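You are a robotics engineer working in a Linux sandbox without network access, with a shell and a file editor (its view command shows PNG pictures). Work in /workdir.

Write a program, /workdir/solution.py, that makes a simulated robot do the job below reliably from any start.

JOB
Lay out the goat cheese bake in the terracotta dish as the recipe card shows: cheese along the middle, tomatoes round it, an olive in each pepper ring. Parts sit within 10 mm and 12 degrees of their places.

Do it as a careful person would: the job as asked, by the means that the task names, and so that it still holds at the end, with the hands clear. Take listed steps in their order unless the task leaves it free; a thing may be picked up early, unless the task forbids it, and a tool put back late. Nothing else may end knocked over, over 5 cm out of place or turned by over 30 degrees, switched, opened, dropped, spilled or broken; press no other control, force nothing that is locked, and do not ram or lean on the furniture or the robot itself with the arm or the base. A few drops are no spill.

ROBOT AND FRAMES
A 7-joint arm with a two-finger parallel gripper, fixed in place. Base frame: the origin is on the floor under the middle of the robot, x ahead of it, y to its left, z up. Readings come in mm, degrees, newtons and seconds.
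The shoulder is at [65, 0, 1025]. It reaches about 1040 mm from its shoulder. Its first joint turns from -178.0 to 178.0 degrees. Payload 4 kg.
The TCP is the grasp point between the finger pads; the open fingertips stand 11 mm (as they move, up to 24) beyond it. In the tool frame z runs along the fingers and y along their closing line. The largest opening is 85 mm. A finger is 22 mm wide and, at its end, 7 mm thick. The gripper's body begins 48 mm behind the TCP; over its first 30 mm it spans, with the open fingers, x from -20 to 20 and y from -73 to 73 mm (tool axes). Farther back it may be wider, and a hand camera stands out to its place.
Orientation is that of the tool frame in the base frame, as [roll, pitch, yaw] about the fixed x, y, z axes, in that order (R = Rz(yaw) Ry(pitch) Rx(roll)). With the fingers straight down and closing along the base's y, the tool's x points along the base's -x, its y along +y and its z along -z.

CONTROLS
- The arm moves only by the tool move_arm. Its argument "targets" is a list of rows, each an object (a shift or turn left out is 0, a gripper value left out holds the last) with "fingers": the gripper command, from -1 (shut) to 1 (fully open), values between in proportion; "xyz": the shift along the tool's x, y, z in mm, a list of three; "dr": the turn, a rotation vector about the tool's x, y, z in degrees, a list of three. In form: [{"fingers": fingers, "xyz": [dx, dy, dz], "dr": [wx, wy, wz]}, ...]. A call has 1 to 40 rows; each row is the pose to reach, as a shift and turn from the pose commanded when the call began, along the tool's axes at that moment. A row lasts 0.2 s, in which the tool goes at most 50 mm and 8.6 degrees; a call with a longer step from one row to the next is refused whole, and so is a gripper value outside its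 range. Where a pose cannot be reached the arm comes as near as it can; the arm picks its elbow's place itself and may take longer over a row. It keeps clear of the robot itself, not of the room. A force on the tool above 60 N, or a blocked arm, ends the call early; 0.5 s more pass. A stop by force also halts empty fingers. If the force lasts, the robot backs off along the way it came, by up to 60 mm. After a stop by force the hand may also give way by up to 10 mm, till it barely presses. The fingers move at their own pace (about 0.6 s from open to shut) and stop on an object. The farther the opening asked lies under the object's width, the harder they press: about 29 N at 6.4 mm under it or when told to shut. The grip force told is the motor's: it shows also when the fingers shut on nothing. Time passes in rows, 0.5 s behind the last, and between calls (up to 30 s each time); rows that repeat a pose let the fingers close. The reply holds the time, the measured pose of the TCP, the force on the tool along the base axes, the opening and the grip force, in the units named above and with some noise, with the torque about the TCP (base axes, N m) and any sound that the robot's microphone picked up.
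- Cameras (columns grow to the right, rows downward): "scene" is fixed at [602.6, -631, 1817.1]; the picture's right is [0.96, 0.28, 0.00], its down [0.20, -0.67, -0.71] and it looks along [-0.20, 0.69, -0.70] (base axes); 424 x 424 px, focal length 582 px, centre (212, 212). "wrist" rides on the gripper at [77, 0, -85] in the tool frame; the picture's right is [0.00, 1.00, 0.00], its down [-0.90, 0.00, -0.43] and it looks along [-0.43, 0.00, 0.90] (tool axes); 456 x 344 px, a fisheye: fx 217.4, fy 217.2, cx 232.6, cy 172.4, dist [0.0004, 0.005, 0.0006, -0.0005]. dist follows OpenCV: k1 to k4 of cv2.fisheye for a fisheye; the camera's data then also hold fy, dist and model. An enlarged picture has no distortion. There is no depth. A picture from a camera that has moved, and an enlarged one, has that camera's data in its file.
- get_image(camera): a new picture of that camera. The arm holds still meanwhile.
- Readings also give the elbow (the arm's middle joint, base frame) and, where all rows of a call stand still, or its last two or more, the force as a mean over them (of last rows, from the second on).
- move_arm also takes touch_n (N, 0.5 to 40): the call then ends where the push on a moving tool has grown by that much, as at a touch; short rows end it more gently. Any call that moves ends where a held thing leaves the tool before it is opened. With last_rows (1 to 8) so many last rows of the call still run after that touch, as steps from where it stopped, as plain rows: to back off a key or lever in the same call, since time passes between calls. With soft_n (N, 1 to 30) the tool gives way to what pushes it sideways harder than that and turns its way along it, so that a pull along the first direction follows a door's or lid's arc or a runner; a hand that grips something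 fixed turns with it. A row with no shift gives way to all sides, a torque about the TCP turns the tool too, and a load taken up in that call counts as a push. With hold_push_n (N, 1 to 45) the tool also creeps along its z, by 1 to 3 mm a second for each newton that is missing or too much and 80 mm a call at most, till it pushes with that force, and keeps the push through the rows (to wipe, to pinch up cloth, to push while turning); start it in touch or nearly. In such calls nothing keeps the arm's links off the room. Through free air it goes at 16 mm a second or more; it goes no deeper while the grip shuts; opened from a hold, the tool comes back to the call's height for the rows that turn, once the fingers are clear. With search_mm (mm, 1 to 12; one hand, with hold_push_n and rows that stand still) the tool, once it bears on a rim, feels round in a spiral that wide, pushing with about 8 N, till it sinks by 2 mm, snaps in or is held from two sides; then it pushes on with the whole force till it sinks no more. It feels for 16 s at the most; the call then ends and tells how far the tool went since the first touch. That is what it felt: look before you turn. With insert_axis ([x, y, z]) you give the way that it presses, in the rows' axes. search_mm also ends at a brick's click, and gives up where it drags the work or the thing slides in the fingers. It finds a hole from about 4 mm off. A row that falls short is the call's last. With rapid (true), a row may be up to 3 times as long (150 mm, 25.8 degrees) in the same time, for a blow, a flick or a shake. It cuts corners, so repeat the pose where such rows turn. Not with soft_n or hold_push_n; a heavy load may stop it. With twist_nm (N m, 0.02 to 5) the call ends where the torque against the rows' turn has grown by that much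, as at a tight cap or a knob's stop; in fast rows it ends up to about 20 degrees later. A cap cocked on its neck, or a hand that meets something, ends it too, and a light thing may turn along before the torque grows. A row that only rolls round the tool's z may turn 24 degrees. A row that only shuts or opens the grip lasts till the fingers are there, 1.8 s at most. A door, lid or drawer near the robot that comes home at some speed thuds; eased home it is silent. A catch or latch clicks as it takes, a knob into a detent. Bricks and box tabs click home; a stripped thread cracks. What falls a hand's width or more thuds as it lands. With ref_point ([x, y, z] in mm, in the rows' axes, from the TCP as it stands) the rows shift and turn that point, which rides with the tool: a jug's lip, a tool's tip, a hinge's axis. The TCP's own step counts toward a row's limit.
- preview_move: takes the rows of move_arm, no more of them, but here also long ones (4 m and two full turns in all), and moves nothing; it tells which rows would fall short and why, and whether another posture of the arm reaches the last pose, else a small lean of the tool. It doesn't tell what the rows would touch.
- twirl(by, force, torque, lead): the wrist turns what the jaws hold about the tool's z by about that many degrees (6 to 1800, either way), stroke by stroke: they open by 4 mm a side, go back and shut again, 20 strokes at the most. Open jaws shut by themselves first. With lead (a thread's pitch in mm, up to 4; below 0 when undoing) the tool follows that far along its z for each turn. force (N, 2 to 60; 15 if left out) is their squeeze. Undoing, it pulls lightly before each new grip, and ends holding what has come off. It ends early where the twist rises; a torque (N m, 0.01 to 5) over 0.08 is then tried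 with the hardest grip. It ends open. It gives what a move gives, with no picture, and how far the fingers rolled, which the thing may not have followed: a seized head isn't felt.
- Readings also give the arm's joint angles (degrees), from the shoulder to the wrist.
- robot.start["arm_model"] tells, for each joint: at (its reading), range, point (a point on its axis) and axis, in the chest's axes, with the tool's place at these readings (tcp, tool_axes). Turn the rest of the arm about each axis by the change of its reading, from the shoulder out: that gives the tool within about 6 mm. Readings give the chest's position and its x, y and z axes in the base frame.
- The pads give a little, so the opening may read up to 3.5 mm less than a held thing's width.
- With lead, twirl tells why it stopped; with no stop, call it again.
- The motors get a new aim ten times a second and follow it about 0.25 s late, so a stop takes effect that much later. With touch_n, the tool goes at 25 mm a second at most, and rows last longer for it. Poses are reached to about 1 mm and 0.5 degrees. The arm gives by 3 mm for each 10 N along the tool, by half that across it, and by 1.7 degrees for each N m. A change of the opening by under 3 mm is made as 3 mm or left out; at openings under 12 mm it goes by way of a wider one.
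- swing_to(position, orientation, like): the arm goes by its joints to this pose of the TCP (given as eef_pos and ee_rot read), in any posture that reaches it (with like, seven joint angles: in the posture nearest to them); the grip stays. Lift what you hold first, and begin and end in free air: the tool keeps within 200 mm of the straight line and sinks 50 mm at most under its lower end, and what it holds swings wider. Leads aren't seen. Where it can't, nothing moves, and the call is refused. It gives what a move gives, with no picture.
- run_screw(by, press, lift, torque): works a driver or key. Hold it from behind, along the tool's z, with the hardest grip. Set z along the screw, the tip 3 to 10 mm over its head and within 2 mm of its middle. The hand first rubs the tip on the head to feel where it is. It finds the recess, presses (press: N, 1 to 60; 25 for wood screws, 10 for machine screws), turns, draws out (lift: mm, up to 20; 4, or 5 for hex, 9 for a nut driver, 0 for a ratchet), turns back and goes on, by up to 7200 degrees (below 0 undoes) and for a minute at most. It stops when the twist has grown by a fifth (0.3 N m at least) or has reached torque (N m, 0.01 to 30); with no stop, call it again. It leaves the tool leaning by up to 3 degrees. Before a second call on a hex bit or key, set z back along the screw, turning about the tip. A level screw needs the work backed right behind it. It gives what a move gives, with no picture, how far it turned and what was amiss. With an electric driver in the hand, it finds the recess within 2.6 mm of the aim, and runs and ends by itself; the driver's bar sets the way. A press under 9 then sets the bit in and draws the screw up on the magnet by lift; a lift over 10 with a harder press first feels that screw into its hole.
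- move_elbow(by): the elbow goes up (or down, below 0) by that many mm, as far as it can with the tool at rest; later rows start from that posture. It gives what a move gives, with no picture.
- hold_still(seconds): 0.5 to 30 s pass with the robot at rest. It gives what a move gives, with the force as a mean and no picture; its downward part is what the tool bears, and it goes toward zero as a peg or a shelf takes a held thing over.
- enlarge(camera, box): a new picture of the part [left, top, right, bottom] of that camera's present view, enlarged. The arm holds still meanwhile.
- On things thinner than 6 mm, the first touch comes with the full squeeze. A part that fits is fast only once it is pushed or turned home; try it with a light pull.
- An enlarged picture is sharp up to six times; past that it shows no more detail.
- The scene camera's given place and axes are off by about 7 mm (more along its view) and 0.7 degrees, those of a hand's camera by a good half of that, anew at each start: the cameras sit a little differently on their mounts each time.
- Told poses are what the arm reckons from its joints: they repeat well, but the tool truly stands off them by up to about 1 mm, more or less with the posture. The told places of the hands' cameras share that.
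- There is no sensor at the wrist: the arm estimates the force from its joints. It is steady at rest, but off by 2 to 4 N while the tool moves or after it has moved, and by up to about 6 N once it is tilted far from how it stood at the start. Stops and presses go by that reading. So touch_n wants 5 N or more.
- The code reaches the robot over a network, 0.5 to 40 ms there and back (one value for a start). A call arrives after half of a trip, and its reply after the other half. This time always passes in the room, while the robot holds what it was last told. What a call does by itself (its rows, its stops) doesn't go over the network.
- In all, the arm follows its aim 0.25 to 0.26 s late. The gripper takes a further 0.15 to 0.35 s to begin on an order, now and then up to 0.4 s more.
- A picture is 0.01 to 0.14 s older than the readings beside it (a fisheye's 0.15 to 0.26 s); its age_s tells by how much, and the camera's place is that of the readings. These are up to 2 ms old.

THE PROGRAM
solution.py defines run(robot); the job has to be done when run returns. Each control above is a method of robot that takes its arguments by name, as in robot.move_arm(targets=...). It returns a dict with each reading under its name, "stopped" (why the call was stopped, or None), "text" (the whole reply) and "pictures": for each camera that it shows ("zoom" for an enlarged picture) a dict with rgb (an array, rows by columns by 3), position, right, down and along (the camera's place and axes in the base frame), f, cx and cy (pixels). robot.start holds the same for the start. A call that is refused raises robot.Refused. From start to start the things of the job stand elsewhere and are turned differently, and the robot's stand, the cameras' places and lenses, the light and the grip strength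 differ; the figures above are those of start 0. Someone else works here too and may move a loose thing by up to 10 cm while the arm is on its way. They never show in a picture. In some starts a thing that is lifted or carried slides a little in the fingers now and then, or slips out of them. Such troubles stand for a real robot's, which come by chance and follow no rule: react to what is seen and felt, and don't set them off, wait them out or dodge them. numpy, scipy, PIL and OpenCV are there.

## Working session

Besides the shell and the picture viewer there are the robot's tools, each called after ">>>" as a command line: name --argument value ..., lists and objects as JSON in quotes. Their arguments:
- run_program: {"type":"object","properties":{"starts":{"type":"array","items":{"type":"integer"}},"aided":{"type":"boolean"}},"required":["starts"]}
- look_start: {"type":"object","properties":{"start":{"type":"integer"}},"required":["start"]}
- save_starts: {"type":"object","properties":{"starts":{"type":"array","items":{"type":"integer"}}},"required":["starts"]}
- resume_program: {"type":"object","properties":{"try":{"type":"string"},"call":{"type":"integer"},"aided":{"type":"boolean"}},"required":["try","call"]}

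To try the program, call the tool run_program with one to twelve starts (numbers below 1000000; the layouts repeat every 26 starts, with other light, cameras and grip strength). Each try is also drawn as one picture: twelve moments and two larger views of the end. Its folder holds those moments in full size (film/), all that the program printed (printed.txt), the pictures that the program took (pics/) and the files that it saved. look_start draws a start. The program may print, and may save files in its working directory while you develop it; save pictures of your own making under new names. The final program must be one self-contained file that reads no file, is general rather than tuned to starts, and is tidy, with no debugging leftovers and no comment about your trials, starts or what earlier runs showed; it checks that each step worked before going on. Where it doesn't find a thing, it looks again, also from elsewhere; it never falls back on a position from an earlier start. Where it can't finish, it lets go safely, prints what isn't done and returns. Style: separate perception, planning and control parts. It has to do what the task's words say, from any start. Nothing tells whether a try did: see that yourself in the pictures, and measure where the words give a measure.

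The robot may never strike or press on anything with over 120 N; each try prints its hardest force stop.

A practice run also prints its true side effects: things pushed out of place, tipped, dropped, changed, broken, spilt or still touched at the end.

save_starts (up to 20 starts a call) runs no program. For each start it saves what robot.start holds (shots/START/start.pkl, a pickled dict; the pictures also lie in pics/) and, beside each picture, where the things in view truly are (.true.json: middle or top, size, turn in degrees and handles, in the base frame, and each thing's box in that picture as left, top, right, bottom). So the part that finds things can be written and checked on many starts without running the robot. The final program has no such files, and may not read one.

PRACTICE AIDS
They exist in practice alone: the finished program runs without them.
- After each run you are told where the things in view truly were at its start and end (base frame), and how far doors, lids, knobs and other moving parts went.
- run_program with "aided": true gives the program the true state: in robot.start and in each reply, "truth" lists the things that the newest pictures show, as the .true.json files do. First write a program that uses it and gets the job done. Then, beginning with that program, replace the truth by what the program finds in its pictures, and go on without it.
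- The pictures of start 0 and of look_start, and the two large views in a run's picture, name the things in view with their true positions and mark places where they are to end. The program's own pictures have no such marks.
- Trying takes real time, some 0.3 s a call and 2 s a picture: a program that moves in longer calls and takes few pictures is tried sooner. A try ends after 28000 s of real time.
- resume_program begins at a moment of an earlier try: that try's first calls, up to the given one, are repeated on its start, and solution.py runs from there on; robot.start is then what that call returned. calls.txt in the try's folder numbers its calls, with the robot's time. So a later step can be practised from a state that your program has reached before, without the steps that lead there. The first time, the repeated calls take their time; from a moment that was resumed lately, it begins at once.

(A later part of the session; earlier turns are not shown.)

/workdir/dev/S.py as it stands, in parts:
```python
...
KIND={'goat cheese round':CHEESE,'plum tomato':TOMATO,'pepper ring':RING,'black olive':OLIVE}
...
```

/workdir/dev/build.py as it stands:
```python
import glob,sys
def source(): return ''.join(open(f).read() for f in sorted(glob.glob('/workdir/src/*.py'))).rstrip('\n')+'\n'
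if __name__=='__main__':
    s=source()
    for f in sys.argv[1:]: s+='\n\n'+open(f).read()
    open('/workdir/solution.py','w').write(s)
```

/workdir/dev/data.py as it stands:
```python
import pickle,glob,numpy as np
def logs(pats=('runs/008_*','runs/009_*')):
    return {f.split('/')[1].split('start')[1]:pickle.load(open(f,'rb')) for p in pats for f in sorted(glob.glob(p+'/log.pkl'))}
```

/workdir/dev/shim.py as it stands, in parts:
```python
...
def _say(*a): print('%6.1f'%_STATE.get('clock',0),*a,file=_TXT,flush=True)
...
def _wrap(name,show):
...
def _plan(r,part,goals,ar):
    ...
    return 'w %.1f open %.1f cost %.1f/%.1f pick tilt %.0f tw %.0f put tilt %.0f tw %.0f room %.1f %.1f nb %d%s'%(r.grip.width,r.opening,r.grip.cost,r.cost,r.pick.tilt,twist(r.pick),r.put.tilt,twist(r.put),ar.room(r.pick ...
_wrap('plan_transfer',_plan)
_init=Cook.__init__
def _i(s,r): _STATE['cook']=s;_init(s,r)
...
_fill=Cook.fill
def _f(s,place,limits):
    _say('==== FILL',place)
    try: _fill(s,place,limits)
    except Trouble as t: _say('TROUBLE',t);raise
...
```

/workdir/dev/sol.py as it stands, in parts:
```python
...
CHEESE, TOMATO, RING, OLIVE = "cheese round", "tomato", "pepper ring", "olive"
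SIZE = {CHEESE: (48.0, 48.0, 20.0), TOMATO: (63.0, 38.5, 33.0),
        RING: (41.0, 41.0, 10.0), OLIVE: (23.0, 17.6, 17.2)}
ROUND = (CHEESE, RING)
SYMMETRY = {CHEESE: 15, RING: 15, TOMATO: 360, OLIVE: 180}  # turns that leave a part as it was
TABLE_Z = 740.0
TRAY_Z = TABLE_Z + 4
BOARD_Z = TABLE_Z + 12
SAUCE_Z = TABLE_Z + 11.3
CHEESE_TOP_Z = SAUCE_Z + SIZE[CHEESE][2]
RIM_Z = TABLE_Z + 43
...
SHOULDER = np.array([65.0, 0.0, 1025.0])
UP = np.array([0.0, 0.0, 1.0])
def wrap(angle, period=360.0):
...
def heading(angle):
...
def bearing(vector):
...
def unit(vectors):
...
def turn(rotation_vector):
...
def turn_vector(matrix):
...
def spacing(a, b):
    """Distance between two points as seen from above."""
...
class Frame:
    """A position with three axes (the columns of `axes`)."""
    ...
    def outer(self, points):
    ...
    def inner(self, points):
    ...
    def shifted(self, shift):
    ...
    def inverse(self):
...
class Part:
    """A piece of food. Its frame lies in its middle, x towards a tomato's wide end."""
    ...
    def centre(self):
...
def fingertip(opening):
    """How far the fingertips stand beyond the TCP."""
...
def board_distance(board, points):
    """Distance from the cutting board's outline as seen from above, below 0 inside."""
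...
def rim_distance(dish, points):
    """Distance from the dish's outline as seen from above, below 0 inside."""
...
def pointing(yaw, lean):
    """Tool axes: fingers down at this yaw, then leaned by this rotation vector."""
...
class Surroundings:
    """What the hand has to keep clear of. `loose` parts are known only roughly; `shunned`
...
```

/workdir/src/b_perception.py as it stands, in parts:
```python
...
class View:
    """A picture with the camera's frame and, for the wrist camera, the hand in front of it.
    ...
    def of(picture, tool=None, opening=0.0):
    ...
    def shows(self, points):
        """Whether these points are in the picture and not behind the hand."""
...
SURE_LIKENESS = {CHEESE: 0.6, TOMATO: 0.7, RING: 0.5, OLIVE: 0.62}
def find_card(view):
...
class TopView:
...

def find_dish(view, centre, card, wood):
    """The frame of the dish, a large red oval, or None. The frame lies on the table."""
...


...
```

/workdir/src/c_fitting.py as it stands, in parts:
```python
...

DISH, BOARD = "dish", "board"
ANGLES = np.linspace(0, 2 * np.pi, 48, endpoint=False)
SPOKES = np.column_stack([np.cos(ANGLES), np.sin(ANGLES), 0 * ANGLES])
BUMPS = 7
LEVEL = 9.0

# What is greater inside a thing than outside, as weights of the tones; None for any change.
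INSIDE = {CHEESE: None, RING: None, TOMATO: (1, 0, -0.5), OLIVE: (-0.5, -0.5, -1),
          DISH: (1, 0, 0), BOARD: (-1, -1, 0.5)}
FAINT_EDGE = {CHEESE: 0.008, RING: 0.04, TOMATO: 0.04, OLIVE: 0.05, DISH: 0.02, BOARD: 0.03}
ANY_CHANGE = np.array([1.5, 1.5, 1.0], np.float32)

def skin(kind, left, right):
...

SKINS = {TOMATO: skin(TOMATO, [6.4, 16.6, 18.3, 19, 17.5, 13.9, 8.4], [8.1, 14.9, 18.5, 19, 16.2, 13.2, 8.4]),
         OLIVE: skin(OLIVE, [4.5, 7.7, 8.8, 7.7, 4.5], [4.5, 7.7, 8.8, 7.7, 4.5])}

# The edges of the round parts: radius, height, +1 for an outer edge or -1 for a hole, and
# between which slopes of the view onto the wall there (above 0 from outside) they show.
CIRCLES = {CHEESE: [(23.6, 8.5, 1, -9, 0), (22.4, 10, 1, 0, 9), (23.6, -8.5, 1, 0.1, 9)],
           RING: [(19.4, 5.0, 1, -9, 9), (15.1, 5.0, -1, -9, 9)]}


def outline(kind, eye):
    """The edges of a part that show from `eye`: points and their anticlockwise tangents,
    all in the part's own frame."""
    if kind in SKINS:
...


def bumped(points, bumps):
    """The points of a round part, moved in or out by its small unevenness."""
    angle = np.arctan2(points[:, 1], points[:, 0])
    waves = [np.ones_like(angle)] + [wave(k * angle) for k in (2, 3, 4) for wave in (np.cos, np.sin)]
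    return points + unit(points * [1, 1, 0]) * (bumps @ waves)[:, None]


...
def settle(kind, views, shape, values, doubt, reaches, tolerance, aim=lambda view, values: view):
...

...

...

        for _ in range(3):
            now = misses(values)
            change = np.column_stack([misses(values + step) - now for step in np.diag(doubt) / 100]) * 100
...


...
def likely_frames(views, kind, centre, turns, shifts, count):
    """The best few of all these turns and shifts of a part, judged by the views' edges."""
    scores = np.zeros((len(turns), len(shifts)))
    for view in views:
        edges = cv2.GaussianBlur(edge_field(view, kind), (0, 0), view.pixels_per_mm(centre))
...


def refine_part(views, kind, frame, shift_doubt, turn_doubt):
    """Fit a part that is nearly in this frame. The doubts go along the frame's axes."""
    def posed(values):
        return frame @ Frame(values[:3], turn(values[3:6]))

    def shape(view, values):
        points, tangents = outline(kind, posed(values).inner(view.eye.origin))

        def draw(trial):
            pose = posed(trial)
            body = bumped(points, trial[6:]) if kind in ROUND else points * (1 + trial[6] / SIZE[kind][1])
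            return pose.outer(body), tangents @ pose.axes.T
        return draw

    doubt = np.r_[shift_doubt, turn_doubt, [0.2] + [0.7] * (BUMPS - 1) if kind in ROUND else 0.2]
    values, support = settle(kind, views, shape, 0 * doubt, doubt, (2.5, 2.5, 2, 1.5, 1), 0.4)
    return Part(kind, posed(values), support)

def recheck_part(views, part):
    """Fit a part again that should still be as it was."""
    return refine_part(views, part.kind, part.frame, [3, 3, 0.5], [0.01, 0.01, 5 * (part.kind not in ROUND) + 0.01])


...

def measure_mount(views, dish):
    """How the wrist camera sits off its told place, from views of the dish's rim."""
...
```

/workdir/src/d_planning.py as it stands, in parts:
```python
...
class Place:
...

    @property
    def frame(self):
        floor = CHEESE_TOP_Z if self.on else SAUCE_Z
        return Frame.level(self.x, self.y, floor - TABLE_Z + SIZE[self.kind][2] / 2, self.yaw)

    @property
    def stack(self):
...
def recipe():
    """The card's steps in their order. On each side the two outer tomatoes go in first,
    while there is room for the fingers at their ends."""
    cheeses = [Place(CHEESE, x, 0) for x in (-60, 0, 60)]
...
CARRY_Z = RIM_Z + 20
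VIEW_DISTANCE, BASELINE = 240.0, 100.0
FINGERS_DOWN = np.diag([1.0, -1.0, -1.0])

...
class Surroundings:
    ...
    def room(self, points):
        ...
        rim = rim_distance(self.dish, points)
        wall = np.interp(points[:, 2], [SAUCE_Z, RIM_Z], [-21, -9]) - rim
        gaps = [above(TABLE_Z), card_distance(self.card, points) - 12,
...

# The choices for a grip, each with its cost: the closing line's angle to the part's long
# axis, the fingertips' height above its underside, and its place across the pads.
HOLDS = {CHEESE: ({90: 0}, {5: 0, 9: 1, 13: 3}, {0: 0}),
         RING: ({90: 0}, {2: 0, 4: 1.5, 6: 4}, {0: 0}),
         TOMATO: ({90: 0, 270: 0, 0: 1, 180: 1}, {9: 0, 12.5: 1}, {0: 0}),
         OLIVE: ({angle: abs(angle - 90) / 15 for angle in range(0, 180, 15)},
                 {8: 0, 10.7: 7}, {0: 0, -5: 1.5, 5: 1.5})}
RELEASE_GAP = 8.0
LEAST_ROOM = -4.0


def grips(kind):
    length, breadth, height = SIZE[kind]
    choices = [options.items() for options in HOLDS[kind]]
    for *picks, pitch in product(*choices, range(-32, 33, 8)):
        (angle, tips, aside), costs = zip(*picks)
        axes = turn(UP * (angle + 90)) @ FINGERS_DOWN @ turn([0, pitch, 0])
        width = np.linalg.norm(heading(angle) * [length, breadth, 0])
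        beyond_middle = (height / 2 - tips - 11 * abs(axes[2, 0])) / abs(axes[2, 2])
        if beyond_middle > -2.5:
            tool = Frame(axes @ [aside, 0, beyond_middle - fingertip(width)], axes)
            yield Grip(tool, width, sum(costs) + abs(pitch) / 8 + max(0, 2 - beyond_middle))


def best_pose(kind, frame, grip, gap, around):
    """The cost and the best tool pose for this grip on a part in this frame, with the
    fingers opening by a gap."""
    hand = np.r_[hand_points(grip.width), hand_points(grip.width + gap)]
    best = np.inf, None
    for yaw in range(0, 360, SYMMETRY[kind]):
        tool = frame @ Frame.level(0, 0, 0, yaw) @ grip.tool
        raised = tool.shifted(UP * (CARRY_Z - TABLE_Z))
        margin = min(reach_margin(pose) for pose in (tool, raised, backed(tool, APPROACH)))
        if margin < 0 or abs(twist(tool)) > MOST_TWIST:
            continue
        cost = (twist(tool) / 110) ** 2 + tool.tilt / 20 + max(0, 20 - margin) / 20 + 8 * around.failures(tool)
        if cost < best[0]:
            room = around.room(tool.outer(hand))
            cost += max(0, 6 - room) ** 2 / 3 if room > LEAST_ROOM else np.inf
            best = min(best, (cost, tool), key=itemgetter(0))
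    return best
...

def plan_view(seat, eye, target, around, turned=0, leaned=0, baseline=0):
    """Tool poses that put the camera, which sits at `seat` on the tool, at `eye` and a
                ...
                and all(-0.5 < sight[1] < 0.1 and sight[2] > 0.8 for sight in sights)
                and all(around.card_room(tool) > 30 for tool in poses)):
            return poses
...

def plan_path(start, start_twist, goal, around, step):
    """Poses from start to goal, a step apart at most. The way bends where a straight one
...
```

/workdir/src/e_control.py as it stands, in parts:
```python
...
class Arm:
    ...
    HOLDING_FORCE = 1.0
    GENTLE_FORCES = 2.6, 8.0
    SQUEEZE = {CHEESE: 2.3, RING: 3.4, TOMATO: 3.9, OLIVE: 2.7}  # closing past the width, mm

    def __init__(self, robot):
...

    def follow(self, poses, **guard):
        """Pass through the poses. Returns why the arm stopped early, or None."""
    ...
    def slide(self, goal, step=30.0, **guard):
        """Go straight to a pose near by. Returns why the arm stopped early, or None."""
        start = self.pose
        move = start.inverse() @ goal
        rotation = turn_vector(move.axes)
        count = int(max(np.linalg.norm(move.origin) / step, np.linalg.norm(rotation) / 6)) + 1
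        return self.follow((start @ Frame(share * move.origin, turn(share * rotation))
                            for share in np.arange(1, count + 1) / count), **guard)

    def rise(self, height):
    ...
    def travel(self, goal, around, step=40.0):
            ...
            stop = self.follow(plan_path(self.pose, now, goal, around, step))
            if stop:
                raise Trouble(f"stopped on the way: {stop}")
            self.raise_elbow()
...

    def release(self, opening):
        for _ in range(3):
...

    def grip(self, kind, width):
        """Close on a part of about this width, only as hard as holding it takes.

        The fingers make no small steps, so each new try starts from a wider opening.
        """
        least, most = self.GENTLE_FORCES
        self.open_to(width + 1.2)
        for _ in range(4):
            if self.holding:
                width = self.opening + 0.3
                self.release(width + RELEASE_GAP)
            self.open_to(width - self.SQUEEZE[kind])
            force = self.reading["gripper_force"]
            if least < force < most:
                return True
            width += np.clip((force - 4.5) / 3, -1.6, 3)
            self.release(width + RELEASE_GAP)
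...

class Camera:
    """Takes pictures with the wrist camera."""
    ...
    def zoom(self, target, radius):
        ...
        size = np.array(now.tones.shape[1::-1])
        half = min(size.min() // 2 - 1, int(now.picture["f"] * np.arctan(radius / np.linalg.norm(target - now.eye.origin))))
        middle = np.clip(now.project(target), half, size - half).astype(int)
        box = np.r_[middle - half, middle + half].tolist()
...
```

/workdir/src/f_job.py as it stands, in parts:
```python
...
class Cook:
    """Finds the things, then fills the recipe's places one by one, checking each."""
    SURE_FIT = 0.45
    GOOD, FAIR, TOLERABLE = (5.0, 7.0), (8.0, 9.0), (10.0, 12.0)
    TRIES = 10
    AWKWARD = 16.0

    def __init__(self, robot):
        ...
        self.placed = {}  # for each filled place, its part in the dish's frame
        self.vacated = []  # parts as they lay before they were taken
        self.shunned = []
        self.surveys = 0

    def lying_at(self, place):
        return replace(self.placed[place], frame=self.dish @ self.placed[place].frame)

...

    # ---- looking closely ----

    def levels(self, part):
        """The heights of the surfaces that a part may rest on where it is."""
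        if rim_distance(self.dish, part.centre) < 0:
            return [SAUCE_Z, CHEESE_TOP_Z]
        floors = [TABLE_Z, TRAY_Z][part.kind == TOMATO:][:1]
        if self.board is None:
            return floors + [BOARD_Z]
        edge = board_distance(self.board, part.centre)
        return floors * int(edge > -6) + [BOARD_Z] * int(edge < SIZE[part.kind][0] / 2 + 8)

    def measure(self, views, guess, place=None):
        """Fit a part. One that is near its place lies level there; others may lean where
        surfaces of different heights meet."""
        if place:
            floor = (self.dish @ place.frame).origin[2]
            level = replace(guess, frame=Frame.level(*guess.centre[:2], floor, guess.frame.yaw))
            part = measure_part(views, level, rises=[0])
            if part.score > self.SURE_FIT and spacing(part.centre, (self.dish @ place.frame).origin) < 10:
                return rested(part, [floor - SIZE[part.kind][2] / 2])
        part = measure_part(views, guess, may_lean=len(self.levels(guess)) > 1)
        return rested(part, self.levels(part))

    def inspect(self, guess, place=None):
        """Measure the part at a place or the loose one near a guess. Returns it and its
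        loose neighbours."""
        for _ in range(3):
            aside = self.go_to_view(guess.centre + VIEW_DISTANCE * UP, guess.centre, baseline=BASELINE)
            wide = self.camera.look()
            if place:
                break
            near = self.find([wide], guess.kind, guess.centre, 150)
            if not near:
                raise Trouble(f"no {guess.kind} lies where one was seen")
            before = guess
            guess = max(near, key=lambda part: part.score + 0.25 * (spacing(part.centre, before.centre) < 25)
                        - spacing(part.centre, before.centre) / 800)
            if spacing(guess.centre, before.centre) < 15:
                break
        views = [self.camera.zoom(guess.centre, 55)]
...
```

```bash
cd /workdir && cp -r src dev/src_v1 && python3 - <<'E'
import re
def sub(path,old,new,count=1):
    s=open(path).read()
    assert old in s,(path,old)
    open(path,'w').write(s.replace(old,new) if count==0 else s.replace(old,new,count))

# ---------------- fitting ----------------
p='src/c_fitting.py'
sub(p,'DISH, BOARD = "dish", "board"\n','DISH, BOARD, RINGED = "dish", "board", "olive in a ring"\n')
sub(p,'''INSIDE = {CHEESE: None, RING: None, TOMATO: (1, 0, -0.5), OLIVE: (-0.5, -0.5, -1),
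          DISH: (1, 0, 0), BOARD: (-1, -1, 0.5)}
FAINT_EDGE = {CHEESE: 0.008, RING: 0.04, TOMATO: 0.04, OLIVE: 0.05, DISH: 0.02, BOARD: 0.03}
''','''# In a ring an olive lies among dark shadows and mirrors the green all round its edge, so
# there it is told by its redness, which ends a little inside its outline.
INSIDE = {CHEESE: None, RING: None, TOMATO: (1, 0, -0.5), OLIVE: (-0.5, -0.5, -1),
          RINGED: (1, 0, 0), DISH: (1, 0, 0), BOARD: (-1, -1, 0.5)}
FAINT_EDGE = {CHEESE: 0.008, RING: 0.04, TOMATO: 0.04, OLIVE: 0.05,
              RINGED: 0.02, DISH: 0.02, BOARD: 0.03}
''')
sub(p,'''SKINS = {TOMATO: skin(TOMATO, [6.4, 16.6, 18.3, 19, 17.5, 13.9, 8.4], [8.1, 14.9, 18.5, 19, 16.2, 13.2, 8.4]),
         OLIVE: skin(OLIVE, [4.5, 7.7, 8.8, 7.7, 4.5], [4.5, 7.7, 8.8, 7.7, 4.5])}
''','''SKINS = {TOMATO: skin(TOMATO, [6.4, 16.6, 18.3, 19, 17.5, 13.9, 8.4],
                      [8.1, 14.9, 18.5, 19, 16.2, 13.2, 8.4]),
         OLIVE: skin(OLIVE, [4.5, 7.7, 8.8, 7.7, 4.5], [4.5, 7.7, 8.8, 7.7, 4.5])}
SKINS[RINGED] = SKINS[OLIVE] * (1 - 2.4 / np.array(SIZE[OLIVE]))
''')
sub(p,'''def outline(kind, eye):''','''def looks(kind, centre):
    """What a part looks like where it lies, as a key to the tables above."""
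    return RINGED if kind == OLIVE and centre[2] > CHEESE_TOP_Z else kind


def outline(kind, eye):''')
sub(p,'''    scores = np.zeros((len(turns), len(shifts)))
''','''    kind, scores = looks(kind, centre), np.zeros((len(turns), len(shifts)))
''')
sub(p,'''    def posed(values):
        return frame @ Frame(values[:3], turn(values[3:6]))

    def shape(view, values):
        points, tangents = outline(kind, posed(values).inner(view.eye.origin))

        def draw(trial):
            pose = posed(trial)
            body = bumped(points, trial[6:]) if kind in ROUND else points * (1 + trial[6] / SIZE[kind][1])
            return pose.outer(body), tangents @ pose.axes.T
        return draw

    doubt = np.r_[shift_doubt, turn_doubt, [0.2] + [0.7] * (BUMPS - 1) if kind in ROUND else 0.2]
    values, support = settle(kind, views, shape, 0 * doubt, doubt, (2.5, 2.5, 2, 1.5, 1), 0.4)
''','''    look = looks(kind, frame.origin)

    def posed(values):
        return frame @ Frame(values[:3], turn(values[3:6]))

    def shape(view, values):
        points, tangents = outline(look, posed(values).inner(view.eye.origin))

        def draw(trial):
            pose = posed(trial)
            return pose.outer(bumped(points, trial[6:])), tangents @ pose.axes.T
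        return draw

    doubt = np.r_[shift_doubt, turn_doubt, BUMP_DOUBTS[look]]
    values, support = settle(look, views, shape, 0 * doubt, doubt, (2.5, 2.5, 2, 1.5, 1), 0.4)
''')
sub(p,'BUMPS = 7\n','')
sub(p,'''def bumped(points, bumps):
    """The points of a round part, moved in or out by its small unevenness."""
    angle = np.arctan2(points[:, 1], points[:, 0])
    waves = [np.ones_like(angle)] + [wave(k * angle) for k in (2, 3, 4) for wave in (np.cos, np.sin)]
    return points + unit(points * [1, 1, 0]) * (bumps @ waves)[:, None]
''','''def bumped(points, bumps):
    """The points of a part's outline, moved in or out by its own size and unevenness."""
    angle = np.arctan2(points[:, 1], points[:, 0])
    waves = [np.cos(0 * angle)] + [wave(k * angle) for k in (2, 3, 4) for wave in (np.cos, np.sin)]
    return points + unit(points * [1, 1, 0]) * (bumps @ waves[:len(bumps)])[:, None]
''')
sub(p,'''           RING: [(19.4, 5.0, 1, -9, 9), (15.1, 5.0, -1, -9, 9)]}
''','''           RING: [(19.4, 5.0, 1, -9, 9), (15.1, 5.0, -1, -9, 9)]}

# How far an outline may differ from the above: all round, then in waves along it.
BUMP_DOUBTS = {CHEESE: [0.2] + [0.7] * 6, RING: [0.2] + [0.7] * 6,
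               TOMATO: [0.12], OLIVE: [0.1], RINGED: [0.2]}
''')
sub(p,'''    return refine_part(views, part.kind, part.frame, [3, 3, 0.5], [0.01, 0.01, 5 * (part.kind not in ROUND) + 0.01])
''','''    yaw_doubt = 0.01 if part.kind in ROUND else 5
    return refine_part(views, part.kind, part.frame, [3, 3, 0.5], [0.01, 0.01, yaw_doubt])
''')
sub(p,'''def measure_mount(views, dish):''','''def dish_stands(view, dish):
    """Whether the part of the rim that this view shows is where the dish should be."""
    seen, support = measure_dish([view], dish)
    rim, _ = rim_shape([*seen.origin[:2], seen.yaw])
    return support > 0.3 and np.abs(rim_distance(dish, rim[view.shows(rim)])).mean() < 4


def measure_mount(views, dish):''')

# ---------------- planning ----------------
p='src/d_planning.py'
sub(p,'''    """The card's steps in their order. On each side the two outer tomatoes go in first,
    while there is room for the fingers at their ends."""''','''    """The card's steps in their order: cheese, tomatoes on either side, rings, olives."""''')
sub(p,'VIEW_DISTANCE, BASELINE = 240.0, 100.0\n','VIEW_DISTANCE = {CHEESE: 240.0, TOMATO: 240.0, RING: 240.0, OLIVE: 175.0}\n')
sub(p,'[-21, -9]) - rim','[-16, -7]) - rim')
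s=open(p).read()
a=s.index('# The choices for a grip');b=s.index('def plan_view')
s=s[:a]+'''# The choices for a grip, each with its cost: the closing line's angle to the part's long
# axis, the fingertips' height above its underside, and its place across the pads.
HOLDS = {CHEESE: ({90: 0}, {5: 0, 9: 1, 13: 3}, {0: 0}),
         RING: ({90: 0}, {2: 0, 4: 1.5, 6: 4}, {0: 0}),
         TOMATO: ({90: 0, 270: 0}, {9: 0, 12.5: 2}, {0: 0}),
         OLIVE: ({90: 0}, {5.5: 0, 10.5: 9}, {0: 0, -5: 1.5, 5: 1.5})}
# Grips that free an olive from a tight spot, but may turn it.
SKEW_ANGLES = {angle: abs(angle - 90) / 15 for angle in range(0, 180, 15)}
RELEASE_GAP = 4.0
LEAST_ROOM = -4.0
DETOUR_COST = 6.0


@cache
def grips(kind, skew):
    """The ways to hold a part, the cheapest first."""
    length, breadth, height = SIZE[kind]
    angles, heights, sides = HOLDS[kind]
    angles = SKEW_ANGLES if skew and kind == OLIVE else angles
    found = []
    for angle, tips, aside, pitch in product(angles, heights, sides, range(-32, 33, 8)):
        axes = turn(UP * (angle + 90)) @ FINGERS_DOWN @ turn([0, pitch, 0])
        beyond_middle = (height / 2 - tips - 11 * abs(axes[2, 0])) / abs(axes[2, 2])
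        if beyond_middle < -2.5:
            continue
        width = np.linalg.norm(heading(angle) * [length, breadth, 0])
        if kind not in ROUND:
            width *= np.sqrt(1 - (min(0, beyond_middle) / (height / 2)) ** 2)
        cost = angles[angle] + heights[tips] + sides[aside] + abs(pitch) / 8 + max(0, 2 - beyond_middle)
        found.append(Grip(Frame(axes @ [aside, 0, beyond_middle - fingertip(width)], axes), width, cost))
    return sorted(found, key=lambda grip: grip.cost)


def best_pose(kind, frame, grip, gap, around):
    """The cost and the best tool pose for this grip on a part in this frame, with the
    fingers opening by a gap."""
    hand = np.r_[hand_points(grip.width), hand_points(grip.width + gap)]
    best = np.inf, None
    for yaw in range(0, 360, SYMMETRY[kind]):
        tool = frame @ Frame.level(0, 0, 0, yaw) @ grip.tool
        raised = tool.shifted(UP * (CARRY_Z - TABLE_Z))
        margin = min(reach_margin(pose) for pose in (tool, raised, backed(tool, APPROACH)))
        if margin < 0 or abs(twist(tool)) > MOST_TWIST:
            continue
        cost = (twist(tool) / 110) ** 2 + tool.tilt / 20 + max(0, 20 - margin) / 20
        cost += 8 * around.failures(tool)
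        if cost < best[0]:
            room = around.room(tool.outer(hand))
            cost += max(0, 6 - room) ** 2 / 3 if room > LEAST_ROOM else np.inf
            best = min(best, (cost, tool), key=itemgetter(0))
    return best


def plan_transfer(part, goals, around, skew=False):
    """The best way to take a part to one of the goals: pairs of a frame and a cost.
    The plan's cost is infinite if there is no way."""
    plan = Transfer()
    for grip in grips(part.kind, skew):
        for gap, extra in ((16, 0), (8, 1.5)):
            if grip.cost + extra >= plan.cost:
                break
            pick_cost, pick = best_pose(part.kind, part.frame, grip, gap, around)
            for goal, goal_cost in goals:
                cost = grip.cost + extra + pick_cost + goal_cost
                if cost < plan.cost:
                    put_cost, put = best_pose(part.kind, goal, grip, RELEASE_GAP, around)
                    if cost + put_cost < plan.cost:
                        plan = Transfer(part, grip, pick, put, grip.width + gap, cost + put_cost)
    return plan


def plan_detour(part, spots, goals, around):
    """The best way to lay a part on one of these free spots, so turned that it can be
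    taken anew from there to a goal. The plan's cost covers both legs."""
    middle = UP * SIZE[part.kind][2] / 2
    yaws = [0] if part.kind in ROUND else range(0, SYMMETRY[part.kind], 45)
    stops = [Frame.level(*spot + middle, yaw) for spot in spots for yaw in yaws]
    onward = [(stop, DETOUR_COST + plan_transfer(Part(part.kind, stop), goals, around).cost)
              for stop in stops]
    return plan_transfer(part, sorted(onward, key=itemgetter(1)), around, skew=True)


'''+s[b:]
open(p,'w').write(s)
sub(p,'''                and all(around.card_room(tool) > 30 for tool in poses)):''','''                and all(tool.outer(hand_points(WIDE_OPEN))[:, 2].min() > CARRY_Z for tool in poses)
                and all(around.card_room(tool) > 30 for tool in poses)):''')

# ---------------- control ----------------
p='src/e_control.py'
sub(p,'''    GENTLE_FORCES = 2.6, 8.0
    SQUEEZE = {CHEESE: 2.3, RING: 3.4, TOMATO: 3.9, OLIVE: 2.7}  # closing past the width, mm
''','''    SQUEEZE = {CHEESE: 3.0, RING: 4.6, TOMATO: 5.4, OLIVE: 4.2}  # closing past the width, mm
''')
sub(p,'''    def follow(self, poses, **guard):''','''    @property
    def jolted(self):
        """Whether the last move ended early only because the held part gave a little."""
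        return self.holding and "left the tool" in (self.reading["stopped"] or "")

    def follow(self, poses, **guard):''')
sub(p,'''        start = self.pose
        move = start.inverse() @ goal
        rotation = turn_vector(move.axes)
        count = int(max(np.linalg.norm(move.origin) / step, np.linalg.norm(rotation) / 6)) + 1
        return self.follow((start @ Frame(share * move.origin, turn(share * rotation))
                            for share in np.arange(1, count + 1) / count), **guard)
''','''        for _ in range(4):
            stop = self.follow(straight_path(self.pose, goal, step), **guard)
            if not self.jolted:
                break
        return stop
''')
sub(p,'''        for _ in range(3):
            last_joint''','''        for _ in range(5):
            last_joint''')
sub(p,'''            if stop:
                raise Trouble(f"stopped on the way''','''            if stop and not self.jolted:
                raise Trouble(f"stopped on the way''')
s=open(p).read()
a=s.index('    def release(self');b=s.index('class Camera')
s=s[:a]+'''    def grip(self, kind, width):
        """Close in one stroke on a part of about this width, firmly but not so as to bruise
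        it. Returns whether the fingers stopped on it."""
        self.open_to(width - self.SQUEEZE[kind])
        return self.holding and self.opening < width + 3

    def release(self):
        """Open just enough to free what is held, and draw the fingers back from it."""
        for _ in range(3):
            self.open_to(self.opening + RELEASE_GAP + 1.5)
            if not self.holding:
                break
        self.slide(backed(self.pose, 40), 15)


'''+s[b:]
open(p,'w').write(s)
sub(p,'''        half = min(size.min() // 2 - 1, int(now.picture["f"] * np.arctan(radius / np.linalg.norm(target - now.eye.origin))))
''','''        angle = np.arctan(radius / np.linalg.norm(target - now.eye.origin))
        half = min(size.min() // 2 - 1, int(now.picture["f"] * angle))
''')
sub('src/d_planning.py','def plan_path(start,','''def straight_path(start, goal, step):
    """Poses on the straight line from start to goal, a step apart at most."""
    move = start.inverse() @ goal
    rotation = turn_vector(move.axes)
    count = int(max(np.linalg.norm(move.origin) / step, np.linalg.norm(rotation) / 6)) + 1
    return [start @ Frame(share * move.origin, turn(share * rotation))
            for share in np.arange(1, count + 1) / count]


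def plan_path(start,''')

# ---------------- job ----------------
p='src/f_job.py'
s=open(p).read()
a=s.index('    # ---- looking closely ----')
s=s[:a]+'''    # ---- looking closely ----

    def levels(self, part):
        """The heights of the surfaces that a part may rest on where it is."""
        if rim_distance(self.dish, part.centre) < 0:
            return [SAUCE_Z, CHEESE_TOP_Z]
        floor = TRAY_Z if part.kind == TOMATO else TABLE_Z
        if self.board is None:
            return [floor, BOARD_Z]
        edge = board_distance(self.board, part.centre)
        if edge < -6:
            return [BOARD_Z]
        return [floor, BOARD_Z] if edge < SIZE[part.kind][0] / 2 + 8 else [floor]

    def measure(self, views, guess, place=None):
        """Fit a part. One that is near its place lies level there; others may lean where
        surfaces of different heights meet."""
        if place:
            home = (self.dish @ place.frame).origin
            level = replace(guess, frame=Frame.level(*guess.centre[:2], home[2], 0))
            part = measure_part(views, level, rises=[0])
            if part.score > self.SURE_FIT and spacing(part.centre, home) < 10:
                return rested(part, [home[2] - SIZE[part.kind][2] / 2])
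        part = measure_part(views, guess, may_lean=len(self.levels(guess)) > 1)
        return rested(part, self.levels(part))

    def inspect(self, guess, place=None):
        """Measure the part at a place or the loose one near a guess. Returns it and its
        loose neighbours."""
        distance, radius = VIEW_DISTANCE[guess.kind], SIZE[guess.kind][0] / 2 + 25
        for _ in range(3):
            aside = self.go_to_view(guess.centre + distance * UP, guess.centre, baseline=0.42 * distance)
            wide = self.camera.look()
            if place:
                break
            near = self.find([wide], guess.kind, guess.centre, 150)
            if not near:
                raise Trouble(f"no {guess.kind} lies where one was seen")
            before, guess = guess, likeliest(near, guess.centre)
            if spacing(guess.centre, before.centre) < 15:
                break
        views = [self.camera.zoom(guess.centre, radius)]
        self.go(aside)
        views.append(self.camera.zoom(guess.centre, radius))
        part = self.measure(views, guess, place)
        if part.score < self.SURE_FIT:
            raise Trouble(f"the {guess.kind} could not be made out")
        neighbours = [other for kind in SIZE for other in self.find([wide], kind, part.centre, 130)
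                      if other.score > SURE_LIKENESS[kind] and apart(part, other)]
        return part, neighbours

    def locate(self, kind):
        """Measure the likeliest loose part of this kind."""
        if not self.loose[kind]:
            self.survey()
        if not self.loose[kind]:
            raise Trouble(f"no {kind} was found")
        guess = max(self.loose[kind], key=lambda part: part.score)
        self.forget(guess)
        part, neighbours = self.inspect(guess)
        self.forget(part)
        return part, neighbours

    def verify(self, place):
        """Measure the part at a place from near by. If it is not there, it counts as loose."""
        try:
            part, neighbours = self.inspect(self.lying_at(place), place)
        except Trouble:
            self.remember(self.lying_at(place), 2)
            del self.placed[place]
            raise
        self.note(place, part)
        return part, neighbours

    def view_dish(self):
        """Measure the dish again, wherever it now stands. Returns two views of its inside."""
        for _ in range(3):
            middle = self.dish.origin + 30 * UP
            aside = self.go_to_view(middle + 270 * UP, middle, leaned=6, baseline=100)
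            dish, support = measure_dish([self.camera.zoom(middle, 200)], self.dish)
            shift = spacing(dish.origin, self.dish.origin)
            if support > self.SURE_FIT and shift < 10:
                if shift > 1.5 or abs(wrap(dish.yaw - self.dish.yaw)) > 1:
                    self.set_dish(dish)
                first = self.camera.zoom(middle, 120)
                self.go(aside)
                return [first, self.camera.zoom(middle, 120)]
            self.search_dish()
        raise Trouble("the dish could not be made out")

    def check_dish(self):
        """Check every part that was put in the dish, and look for strays. A part that
        cannot be measured well from here gets the score 0, which calls for a closer look."""
        views = self.view_dish()
        for place in self.placed:
            known = self.lying_at(place)
            part = recheck_part(views, known)
            unmoved = spacing(part.centre, known.centre) < 2.5
            if place.kind == OLIVE:
                part = known if unmoved and part.score > self.FAINT_FIT else replace(known, score=0)
            elif not (unmoved and 0 < 0.8 * known.score < part.score):
                part = self.measure(views, known, place)
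            sure = part.score > self.FAINT_FIT
            self.note(place, rested(part, self.levels(part)) if sure else replace(known, score=0))
        for kind in SIZE:
            for part in self.find(views, kind, self.dish.origin, 180):
                if part.score > SURE_LIKENESS[kind] and rim_distance(self.dish, part.centre) < -10:
                    self.remember(part, 1.5)

    # ---- moving a part ----

    def goals(self, place):
        """The frames in which a part fills this place, each with a cost."""
        frame = self.dish @ place.frame
        if place.kind == OLIVE:  # the fingers do not fit into the ring, so it is let go just above
            frame = frame.shifted((self.lying_at(place.on).centre - frame.origin) * [1, 1, 0])
            return [(frame.shifted(UP * drop), drop / 2) for drop in (0, 3, 5.7, 8, 11)]
        if place.kind == TOMATO:  # a little farther out, a finger has room beside the cheese
            outward = frame.axes[:, 1] * np.sign(place.y)
            return [(frame.shifted(outward * shift) @ Frame.level(0, 0, 0, yaw), shift / 3 + yaw / 6)
                    for yaw in (0, 180) for shift in (0, 1.5, 3)]
        return [(frame, 0)]

    def free_spots(self, part):
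        """A few points near a part where another lay flat before, and the part's own."""
        loose = [other for parts in self.loose.values() for other in parts]
        spots = [spot for spot in self.vacated if rim_distance(self.dish, spot) > 40
                 and all(spacing(spot, other.centre) > 60 for other in loose)
                 and (self.board is None or abs(board_distance(self.board, spot)) > 25)]
        spots.sort(key=lambda spot: spacing(spot, part.centre))
        return spots[:3] + [np.r_[part.centre[:2], part.foot]] * (part.kind == TOMATO)

    def pick(self, plan):
        arm, part = self.arm, plan.part
        hover = backed(plan.pick, APPROACH)
        self.go(hover.shifted(UP * max(0, CARRY_Z + 25 - hover.origin[2])), plan.opening)
        arm.slide(hover)
        again = recheck_part([self.camera.zoom(part.centre, SIZE[part.kind][0] / 2 + 22)], part)
        if again.score < 0.3 or spacing(again.centre, part.centre) > 3.5:
            raise Trouble(f"the {part.kind} has moved")
        if arm.feel_to(plan.pick, 5) > 2.5 or not arm.grip(part.kind, plan.grip.width):
            self.shunned.append(plan.pick)
            raise Trouble(f"the fingers did not get hold of the {part.kind}")

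    def carry(self, plan, goal):
        """Lift the held part and bring it above a pose."""
        arm = self.arm

        def above(pose):
            foot = Part(plan.part.kind, pose @ plan.grip.tool.inverse()).foot
            return pose.shifted(UP * max(8, CARRY_Z - foot))

        start = arm.pose
        if arm.slide(start.shifted(UP * 8), 4) or arm.slide(above(start), 20) or not arm.holding:
            raise Trouble(f"the {plan.part.kind} slipped out")
        arm.travel(above(goal), self.around(), step=30)
        if not arm.holding:
            raise Trouble(f"the {plan.part.kind} slipped out")

    def set_down(self, plan, goal):
        if self.arm.feel_to(goal.shifted(UP * 0.3), 4) > 14 and self.arm.holding:
            raise Trouble(f"something is in the way of the {plan.part.kind}")
        self.arm.release()

    def transfer(self, plan):
        self.pick(plan)
        if plan.is_nudge:
            self.arm.slide(self.arm.pose.shifted(UP * 1.5))
            self.arm.feel_to(plan.put.shifted(UP * 1.5), 2)
        else:
            self.carry(plan, plan.put)
            into_dish = rim_distance(self.dish, plan.put.origin) < 0
            if into_dish and not dish_stands(self.camera.look(), self.dish):
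                raise Trouble("the dish has moved")
        self.set_down(plan, plan.put)

    def recover(self, plan):
        """After a setback: lay a part that is still held back where it was and free the
        hand. Returns the part as it should now lie, roughly."""
        arm, part = self.arm, plan.part
        if arm.holding and spacing(arm.pose.origin, plan.pick.origin) > 5:
            with suppress(Trouble):
                self.carry(plan, plan.pick)
        if arm.holding:
            arm.feel_to(arm.pose.shifted(UP * (plan.pick.origin[2] - arm.pose.origin[2])), 4)
        under_hand = arm.pose.outer(plan.grip.tool.inverse().origin)
        arm.release()
        if spacing(under_hand, part.centre) < 40:
            return part
        return replace(part, frame=Frame.level(*under_hand[:2], part.centre[2], 0))

    def fill(self, place):
        """Bring a part to this place, or set right the one that lies there."""
        if place in self.placed:
            part, neighbours = self.verify(place)
            if self.settled(place):
                return
        else:
            part, neighbours = self.locate(place.kind)
        goals, around = self.goals(place), self.around(neighbours, without=place)
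        plan = direct = plan_transfer(part, goals, around)
        if direct.cost > self.AWKWARD and place not in self.placed:
            detour = plan_detour(part, self.free_spots(part), goals, around)
            plan = detour if detour.cost < direct.cost else direct
        if plan.cost == np.inf:
            if place not in self.placed:
                self.remember(part, SURE_LIKENESS[part.kind])
            raise Trouble(f"no room or reach to move the {part.kind}")
        try:
            self.transfer(plan)
        except Trouble:
            left = self.recover(plan)
            if place in self.placed:
                self.note(place, replace(left, score=0))
            else:
                self.remember(left, 2)
            raise
        if plan is not direct:
            self.remember(plan.result, 2)
            return
        if part.frame.tilt < LEVEL and rim_distance(self.dish, part.centre) > 0:
            self.vacated.append(np.r_[part.centre[:2], part.foot])
        self.note(place, plan.result)
        self.check_dish()

    # ---- the whole job ----

    def within(self, place, limits):
        part = self.placed.get(place)
        return bool(part and part.score > 0 and np.all(np.less(place.error(part.frame), limits)))

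    def settled(self, place):
        """A part is set right readily while it is the newest, later only if need be."""
        later = self.places[self.places.index(place) + 1:]
        newest = not any(other in self.placed for other in later)
        return self.within(place, self.GOOD if newest and self.tries[place] < 4 else self.FAIR)

    def next_place(self):
        for place in self.places:
            ready = place.on is None or place.on in self.placed
            if ready and not self.settled(place) and self.tries[place] < self.TRIES:
                return place
        return None

    def work(self):
        self.prepare()
        while place := self.next_place():
            self.tries[place] += 1
            try:
                self.fill(place)
            except Trouble as trouble:
                print(f"Trying again: {trouble}.")
                self.check_dish()

    def withdraw(self):
        """Leave the hand empty and well above the table."""
        if self.arm.holding:
            self.arm.feel_to(self.arm.pose.shifted(UP * (BOARD_Z - self.arm.pose.origin[2])), 4)
            self.arm.release()
        self.arm.rise(CARRY_Z + 100)

    def undone(self):
        return [place for place in self.places if not self.within(place, self.TOLERABLE)]


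def run(robot):
    cook = Cook(robot)
    try:
        cook.work()
    except (Trouble, robot.Refused) as trouble:
        print(f"Stopped: {trouble}.")
    cook.withdraw()
    undone = cook.undone()
    print("Not done: " + "; ".join(map(str, undone)) if undone else "The bake is laid out.")
'''
open(p,'w').write(s)
sub(p,'''    SURE_FIT = 0.45
    GOOD, FAIR, TOLERABLE = (5.0, 7.0), (8.0, 9.0), (10.0, 12.0)
    TRIES = 10
''','''    FAINT_FIT, SURE_FIT = 0.35, 0.45
    GOOD, FAIR, TOLERABLE = (6.5, 7.5), (8.0, 9.0), (10.0, 12.0)  # mm and degrees off a place
    TRIES = 14
''')
sub(p,'''        self.vacated = []  # parts as they lay before they were taken
''','''        self.vacated = []  # points where parts lay flat before they were taken
''')
sub(p,'''        self.surveys = 0
''','''        self.surveys = 0
        self.places = recipe()
        self.tries = dict.fromkeys(self.places, 0)
''')
sub('src/b_perception.py','def find_dish(','''def likeliest(parts, point):
    """Which of these finds is most likely the part that was last seen at this point."""
    def merit(part):
        distance = spacing(part.centre, point)
        return part.score + 0.25 * (distance < 25) - distance / 800

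    return max(parts, key=merit)


def apart(part, other):
    """Whether two finds are far enough from each other to be two things."""
    return spacing(part.centre, other.centre) > (SIZE[part.kind][1] + SIZE[other.kind][1]) / 2 - 4


def find_dish(''')

# ---------------- shim ----------------
p='dev/shim.py'
sub(p,'''def _f(s,place,limits):
    _say('==== FILL',place)
    try: _fill(s,place,limits)''','''def _f(s,place):
    _say('==== FILL',place)
    try: _fill(s,place)''')
sub(p,'''_wrap('plan_transfer',_plan)
''','''_pt=plan_transfer;_pd=plan_detour
def plan_transfer(*a,**k):
    r=_pt(*a,**k)
    if not _STATE.get('detour'): _say('plan_transfer',_plan(r,*a))
    return r
def plan_detour(part,spots,goals,ar):
    _STATE['detour']=1;r=_pd(part,spots,goals,ar);_STATE['detour']=0;_say('plan_detour',len(spots),_plan(r,part,goals,ar));return r
''')
E
cat > dev/t_plan.py <<'E'
from S import *
import json
for s in range(26):
    st=pickle.load(open('shots/%d/start.pkl'%s,'rb'));T=json.load(open('shots/%d/pics/000_scene.true.json'%s))
    T=T if isinstance(T,list) else [v for v in T.values() if isinstance(v,list) and v and isinstance(v[0],dict)][0]
    card=find_card(View.of(st['pictures']['scene']));t=T[0];w=card.yaw-55;dish=Frame.level(*t['centre'][:2],740,w+wrap(t['yaw']-w,180))
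    tool=Frame(np.array(st['eef_pos']),Rotation.from_euler('xyz',st['ee_rot'],degrees=True).as_matrix());seat=tool.inverse()@View.of(st['pictures']['wrist']).eye
    P=[Part(KIND[t['name']],Frame.level(*t['centre'],t['yaw'])) for t in T if t['name'] in KIND]
    c=Cook.__new__(Cook);c.card=card;c.dish=dish;c.board=None;c.placed={};c.shunned=[];c.vacated=[];c.loose={};out=[];t0=time.time()
    for pl in recipe():
        p=next(p for p in P if p.kind==pl.kind);P.remove(p);ar=c.around();G=c.goals(pl)
        try: d=VIEW_DISTANCE[p.kind];plan_view(seat,p.centre+d*UP,p.centre,ar,baseline=.42*d);g=(dish@pl.frame).origin;plan_view(seat,g+d*UP,g,ar,baseline=.42*d)
        except Trouble: out.append('NOVIEW')
        q=plan_transfer(p,G,ar);o='%s%.0f'%(pl.kind[0],q.cost)
        if q.cost>16: o+='>%.0f'%plan_detour(p,c.free_spots(p),G,ar).cost
        elif pl.kind==TOMATO and s<2: o+='(%.1f %.1f)'%(pl.error((dish.inverse()@q.result.frame))[0],ar.room(q.put.outer(hand_points(42.5))))
        out.append(o);c.placed[pl]=Part(pl.kind,pl.frame);c.vacated.append(np.r_[p.centre[:2],p.foot])
    print(s,*out,'%.0fs'%(time.time()-t0),flush=True)
E
python3 dev/t_plan.py
```

```text
0 c0 c2 c0 t8(1.5 2.1) t8(1.5 2.1) t1(0.0 4.9) t8(1.5 2.1) t10(1.5 2.1) t1(0.0 4.9) p0 p1 p0 o4 o4 o4 1s
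1 c0 c0 c0 t8(1.5 2.1) t7(1.5 2.1) t2(0.0 4.8) t8(1.5 1.3) t11(1.5 2.1) t3(0.0 4.8) p0 p0 p7 o4 o4 o3 0s
2 c0 c0 c0 t10 t9 t6 t9 tinf>inf t2 p0 p0 p6 o4 o5 o4 3s
3 c0 c0 c2 t8 t8 t2 t9 t10 t1 p0 p0 p0 o4 o4 o4 0s
4 c0 c0 c0 t8 t8 t1 t8 t8 t1 p0 p0 p0 o4 o5 o4 1s
5 c0 c0 c0 t8 t8 t1 t8 t10 t1 p2 p0 p0 o4 o4 o4 1s
6 c0 c4 c0 t7 t7 t1 t7 t9 t2 p5 p0 p0 o3 o3 o4 0s
7 c0 c0 c0 t8 t8 t1 t8 t10 t1 p0 p0 p0 o3 o3 o4 0s
8 c0 c0 c0 t8 t9 t2 t9 t8 t2 p0 p0 p0 o4 o4 o4 1s
9 c0 c3 c1 t7 t7 t0 t7 t7 t0 p0 p1 p0 o3 o4 o4 0s
10 c0 c3 c0 t8 t9 t1 t9 t9 t1 p0 p0 p0 o4 o4 o4 0s
11 c0 c4 c0 t8 t8 t1 t9 t10 t2 p0 p0 p0 o4 o4 o4 0s
12 c0 c4 c0 t8 t8 t1 t8 t8 t0 p0 p0 p0 o4 o4 o4 0s
13 c0 c1 c0 t8 t9 t2 t9 t11 t2 p0 p0 p0 o4 o4 o4 0s
14 c2 c0 c0 t8 t8 t1 t9 t8 t1 p1 p0 p0 o4 o4 o4 0s
15 c0 c0 c0 t8 t8 t1 t8 t8 t1 p0 p0 p0 o4 o4 o7 0s
16 c0 c0 c0 t8 t8 t1 t9 t9 t1 p0 p0 p0 o6 o4 o4 0s
17 c0 c0 c0 t8 t9 t1 t9 t9 t1 p0 p0 p0 o4 o4 o4 1s
18 c0 c0 c0 t8 t8 t1 t9 t8 t1 p0 p0 p0 o12 o4 o16 1s
19 c0 c0 c4 t7 t7 t0 t7 t7 t0 p3 p0 p0 o4 o4 o6 1s
20 c0 c0 c0 t9 t9 t2 t9 t11 t3 p0 p0 p0 o4 o11 o4 1s
21 c2 c0 c0 t7 t8 t1 t7 t10 t2 p0 p0 p0 o3 o4 o3 0s
22 c0 c0 c0 t8 t8 t1 t8 t8 t1 p0 p1 p0 o4 o4 o4 1s
23 c0 c0 c0 t7 t7 t0 t7 t8 t0 p0 p2 p0 o6 o4 o3 1s
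24 c0 c4 c0 t7 t7 t0 t7 t9 t1 p1 p0 p0 o4 o3 o3 0s
25 c0 c0 c2 t7 t7 t0 t7 t7 t0 p0 p0 p0 o3 o6 o3 1s
```

```bash
cd /workdir && cat > dev/t_reach.py <<'E'
from S import *
import json
D=Frame.level(400,0,740,0);ar=Surroundings(Frame.level(5000,5000,0,45),D)
for px,py,yaw in ((-74,51,16.5),(0,61,0)):
  for low in (9,13,17):
    F=D@Frame.level(px,py,0,yaw);t=Frame(np.r_[(F.origin+F.axes[:,1]*7.5)[:2],SAUCE_Z+low+fingertip(41)],pointing(yaw,np.zeros(3)));P=t.outer(hand_points(41));r=rim_distance(D,P)
    print(px,low,'room %.1f'%ar.room(P),[(round(z-SAUCE_Z),round(r[abs(P[:,2]-z)<.01].max(),1)) for z in np.unique(P[:,2].round(3)) if z<RIM_Z+8])
for s in range(26):
    T=json.load(open('shots/%d/pics/000_scene.true.json'%s))
    T=T if isinstance(T,list) else [v for v in T.values() if isinstance(v,list) and v and isinstance(v[0],dict)][0]
    for t in T:
        d=spacing(t['centre'],SHOULDER)
        if d>715 and ('tom' in t['name'] or 'olive' in t['name']): print(s,t['name'][-6:],round(d),'axis to radial',round(wrap(t['yaw']-bearing(np.array(t['centre'])-SHOULDER),180)),end=' | ')
E
python3 dev/t_reach.py
```

```text
-74 9 room -3.8 [(9, np.float64(-9.7)), (15, np.float64(-9.7)), (21, np.float64(-9.7)), (26, np.float64(-9.7)), (29, np.float64(-3.7)), (36, np.float64(-0.4))]
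-74 13 room -2.6 [(13, np.float64(-9.7)), (19, np.float64(-9.7)), (25, np.float64(-9.7)), (30, np.float64(-9.7)), (33, np.float64(-3.7))]
-74 17 room -1.5 [(17, np.float64(-9.7)), (23, np.float64(-9.7)), (29, np.float64(-9.7)), (34, np.float64(-9.7)), (37, np.float64(-3.7))]
0 9 room 0.7 [(9, np.float64(-14.5)), (15, np.float64(-14.5)), (21, np.float64(-14.5)), (26, np.float64(-14.5)), (29, np.float64(-8.5)), (36, np.float64(-5.2))]
0 13 room 1.5 [(13, np.float64(-14.5)), (19, np.float64(-14.5)), (25, np.float64(-14.5)), (30, np.float64(-14.5)), (33, np.float64(-8.5))]
0 17 room 3.3 [(17, np.float64(-14.5)), (23, np.float64(-14.5)), (29, np.float64(-14.5)), (34, np.float64(-14.5)), (37, np.float64(-8.5))]
0 tomato 762 axis to radial -48 | 1 tomato 721 axis to radial -26 | 1 tomato 795 axis to radial -34 | 1 tomato 754 axis to radial -14 | 2 tomato 742 axis to radial -56 | 2 tomato 785 axis to radial -62 | 3 tomato 754 axis to radial -53 | 5 tomato 744 axis to radial -48 | 6 tomato 766 axis to radial -36 | 6 tomato 723 axis to radial -17 | 7 tomato 755 axis to radial -52 | 8 tomato 719 axis to radial -53 | 10 tomato 743 axis to radial -42 | 11 tomato 748 axis to radial -37 | 13 tomato 765 axis to radial -49 | 15 tomato 734 axis to radial -47 | 15  olive 730 axis to radial 47 | 16 tomato 740 axis to radial -38 | 17 tomato 734 axis to radial -46 | 19  olive 719 axis to radial 6 | 20 tomato 778 axis to radial -37 | 20 tomato 733 axis to radial -17 | 20  olive 764 axis to radial -51 | 21 tomato 766 axis to radial -41 | 21 tomato 718 axis to radial -22 | 23 tomato 738 axis to radial -43 | 24 tomato 752 axis to radial -42 | 25  olive 742 axis to radial 31 | 
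```

```bash
cd /workdir && python3 - <<'E'
def sub(path,old,new):
    s=open(path).read();assert old in s,(path,old);open(path,'w').write(s.replace(old,new,1))
p='src/d_planning.py'
sub(p,'[-16, -7]) - rim','[-12, -6]) - rim')
sub(p,'''    found = []
    for angle, tips, aside, pitch in product(angles, heights, sides, range(-32, 33, 8)):
        axes = turn(UP * (angle + 90)) @ FINGERS_DOWN @ turn([0, pitch, 0])
''','''    rolls = [0] if kind in ROUND else [0, -10, 10]
    found = []
    for angle, tips, aside, roll, pitch in product(angles, heights, sides, rolls, range(-32, 33, 8)):
        axes = turn(UP * (angle + 90)) @ FINGERS_DOWN @ turn([roll, 0, 0]) @ turn([0, pitch, 0])
''')
sub(p,'''        cost = angles[angle] + heights[tips] + sides[aside] + abs(pitch) / 8 + max(0, 2 - beyond_middle)
''','''        cost = angles[angle] + heights[tips] + sides[aside]
        cost += abs(roll) / 2 + abs(pitch) / 8 + max(0, 2 - beyond_middle)
''')
E
python3 dev/t_plan.py | awk '{printf "%s | ", $0} NR%2==0{print ""}' | sed -e 's/ c[0-9]//g' -e 's/ p[0-9]//g'; python3 dev/build.py dev/shim.py
```

```text
0 t6(1.5 2.1) t6(1.5 2.1) t1(0.0 5.9) t6(1.5 2.1) t9(3.0 2.6) t1(0.0 5.9) o4 o4 o4 0s | 1 t6(1.5 2.1) t6(1.5 2.1) t2(0.0 5.8) t6(1.5 2.1) t11(1.5 2.1) t3(0.0 5.8) o4 o4 o3 0s | 
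2 t7 t7 t5 t7 t23>21 t2 o4 o5 o4 2s | 3 t6 t7 t1 t7 t10 t1 o4 o4 o4 1s | 
4 t6 t6 t1 t7 t7 t1 o4 o5 o4 1s | 5 t6 t6 t1 t7 t9 t1 o4 o4 o4 1s | 
6 t6 t6 t0 t6 t9 t2 o3 o3 o4 1s | 7 t6 t6 t1 t6 t9 t0 o3 o3 o4 0s | 
8 t7 t7 t1 t7 t8 t1 o4 o4 o4 1s | 9 t6 t5 t0 t5 t6 t0 o3 o4 o4 1s | 
10 t6 t7 t1 t7 t9 t1 o4 o4 o4 1s | 11 t6 t6 t1 t7 t9 t1 o4 o4 o4 1s | 
12 t6 t6 t0 t6 t6 t0 o4 o4 o4 0s | 13 t6 t7 t2 t7 t10 t2 o4 o4 o4 0s | 
14 t6 t7 t1 t7 t6 t1 o4 o4 o4 0s | 15 t6 t6 t1 t7 t8 t1 o4 o4 o7 1s | 
16 t6 t6 t1 t7 t9 t1 o6 o4 o4 0s | 17 t6 t7 t1 t7 t9 t1 o4 o4 o4 0s | 
18 t6 t6 t1 t7 t6 t1 o12 o4 o16 1s | 19 t6 t6 t0 t6 t6 t0 o4 o4 o6 0s | 
20 t7 t7 t2 t7 t10 t3 o4 o11 o4 0s | 21 t6 t6 t1 t6 t9 t2 o3 o4 o3 0s | 
22 t6 t6 t1 t7 t6 t1 o4 o4 o4 0s | 23 t6 t6 t0 t6 t8 t0 o6 o4 o3 1s | 
24 t6 t6 t0 t6 t9 t1 o4 o3 o3 1s | 25 t6 t6 t0 t6 t6 t0 o3 o6 o3 0s | 
```

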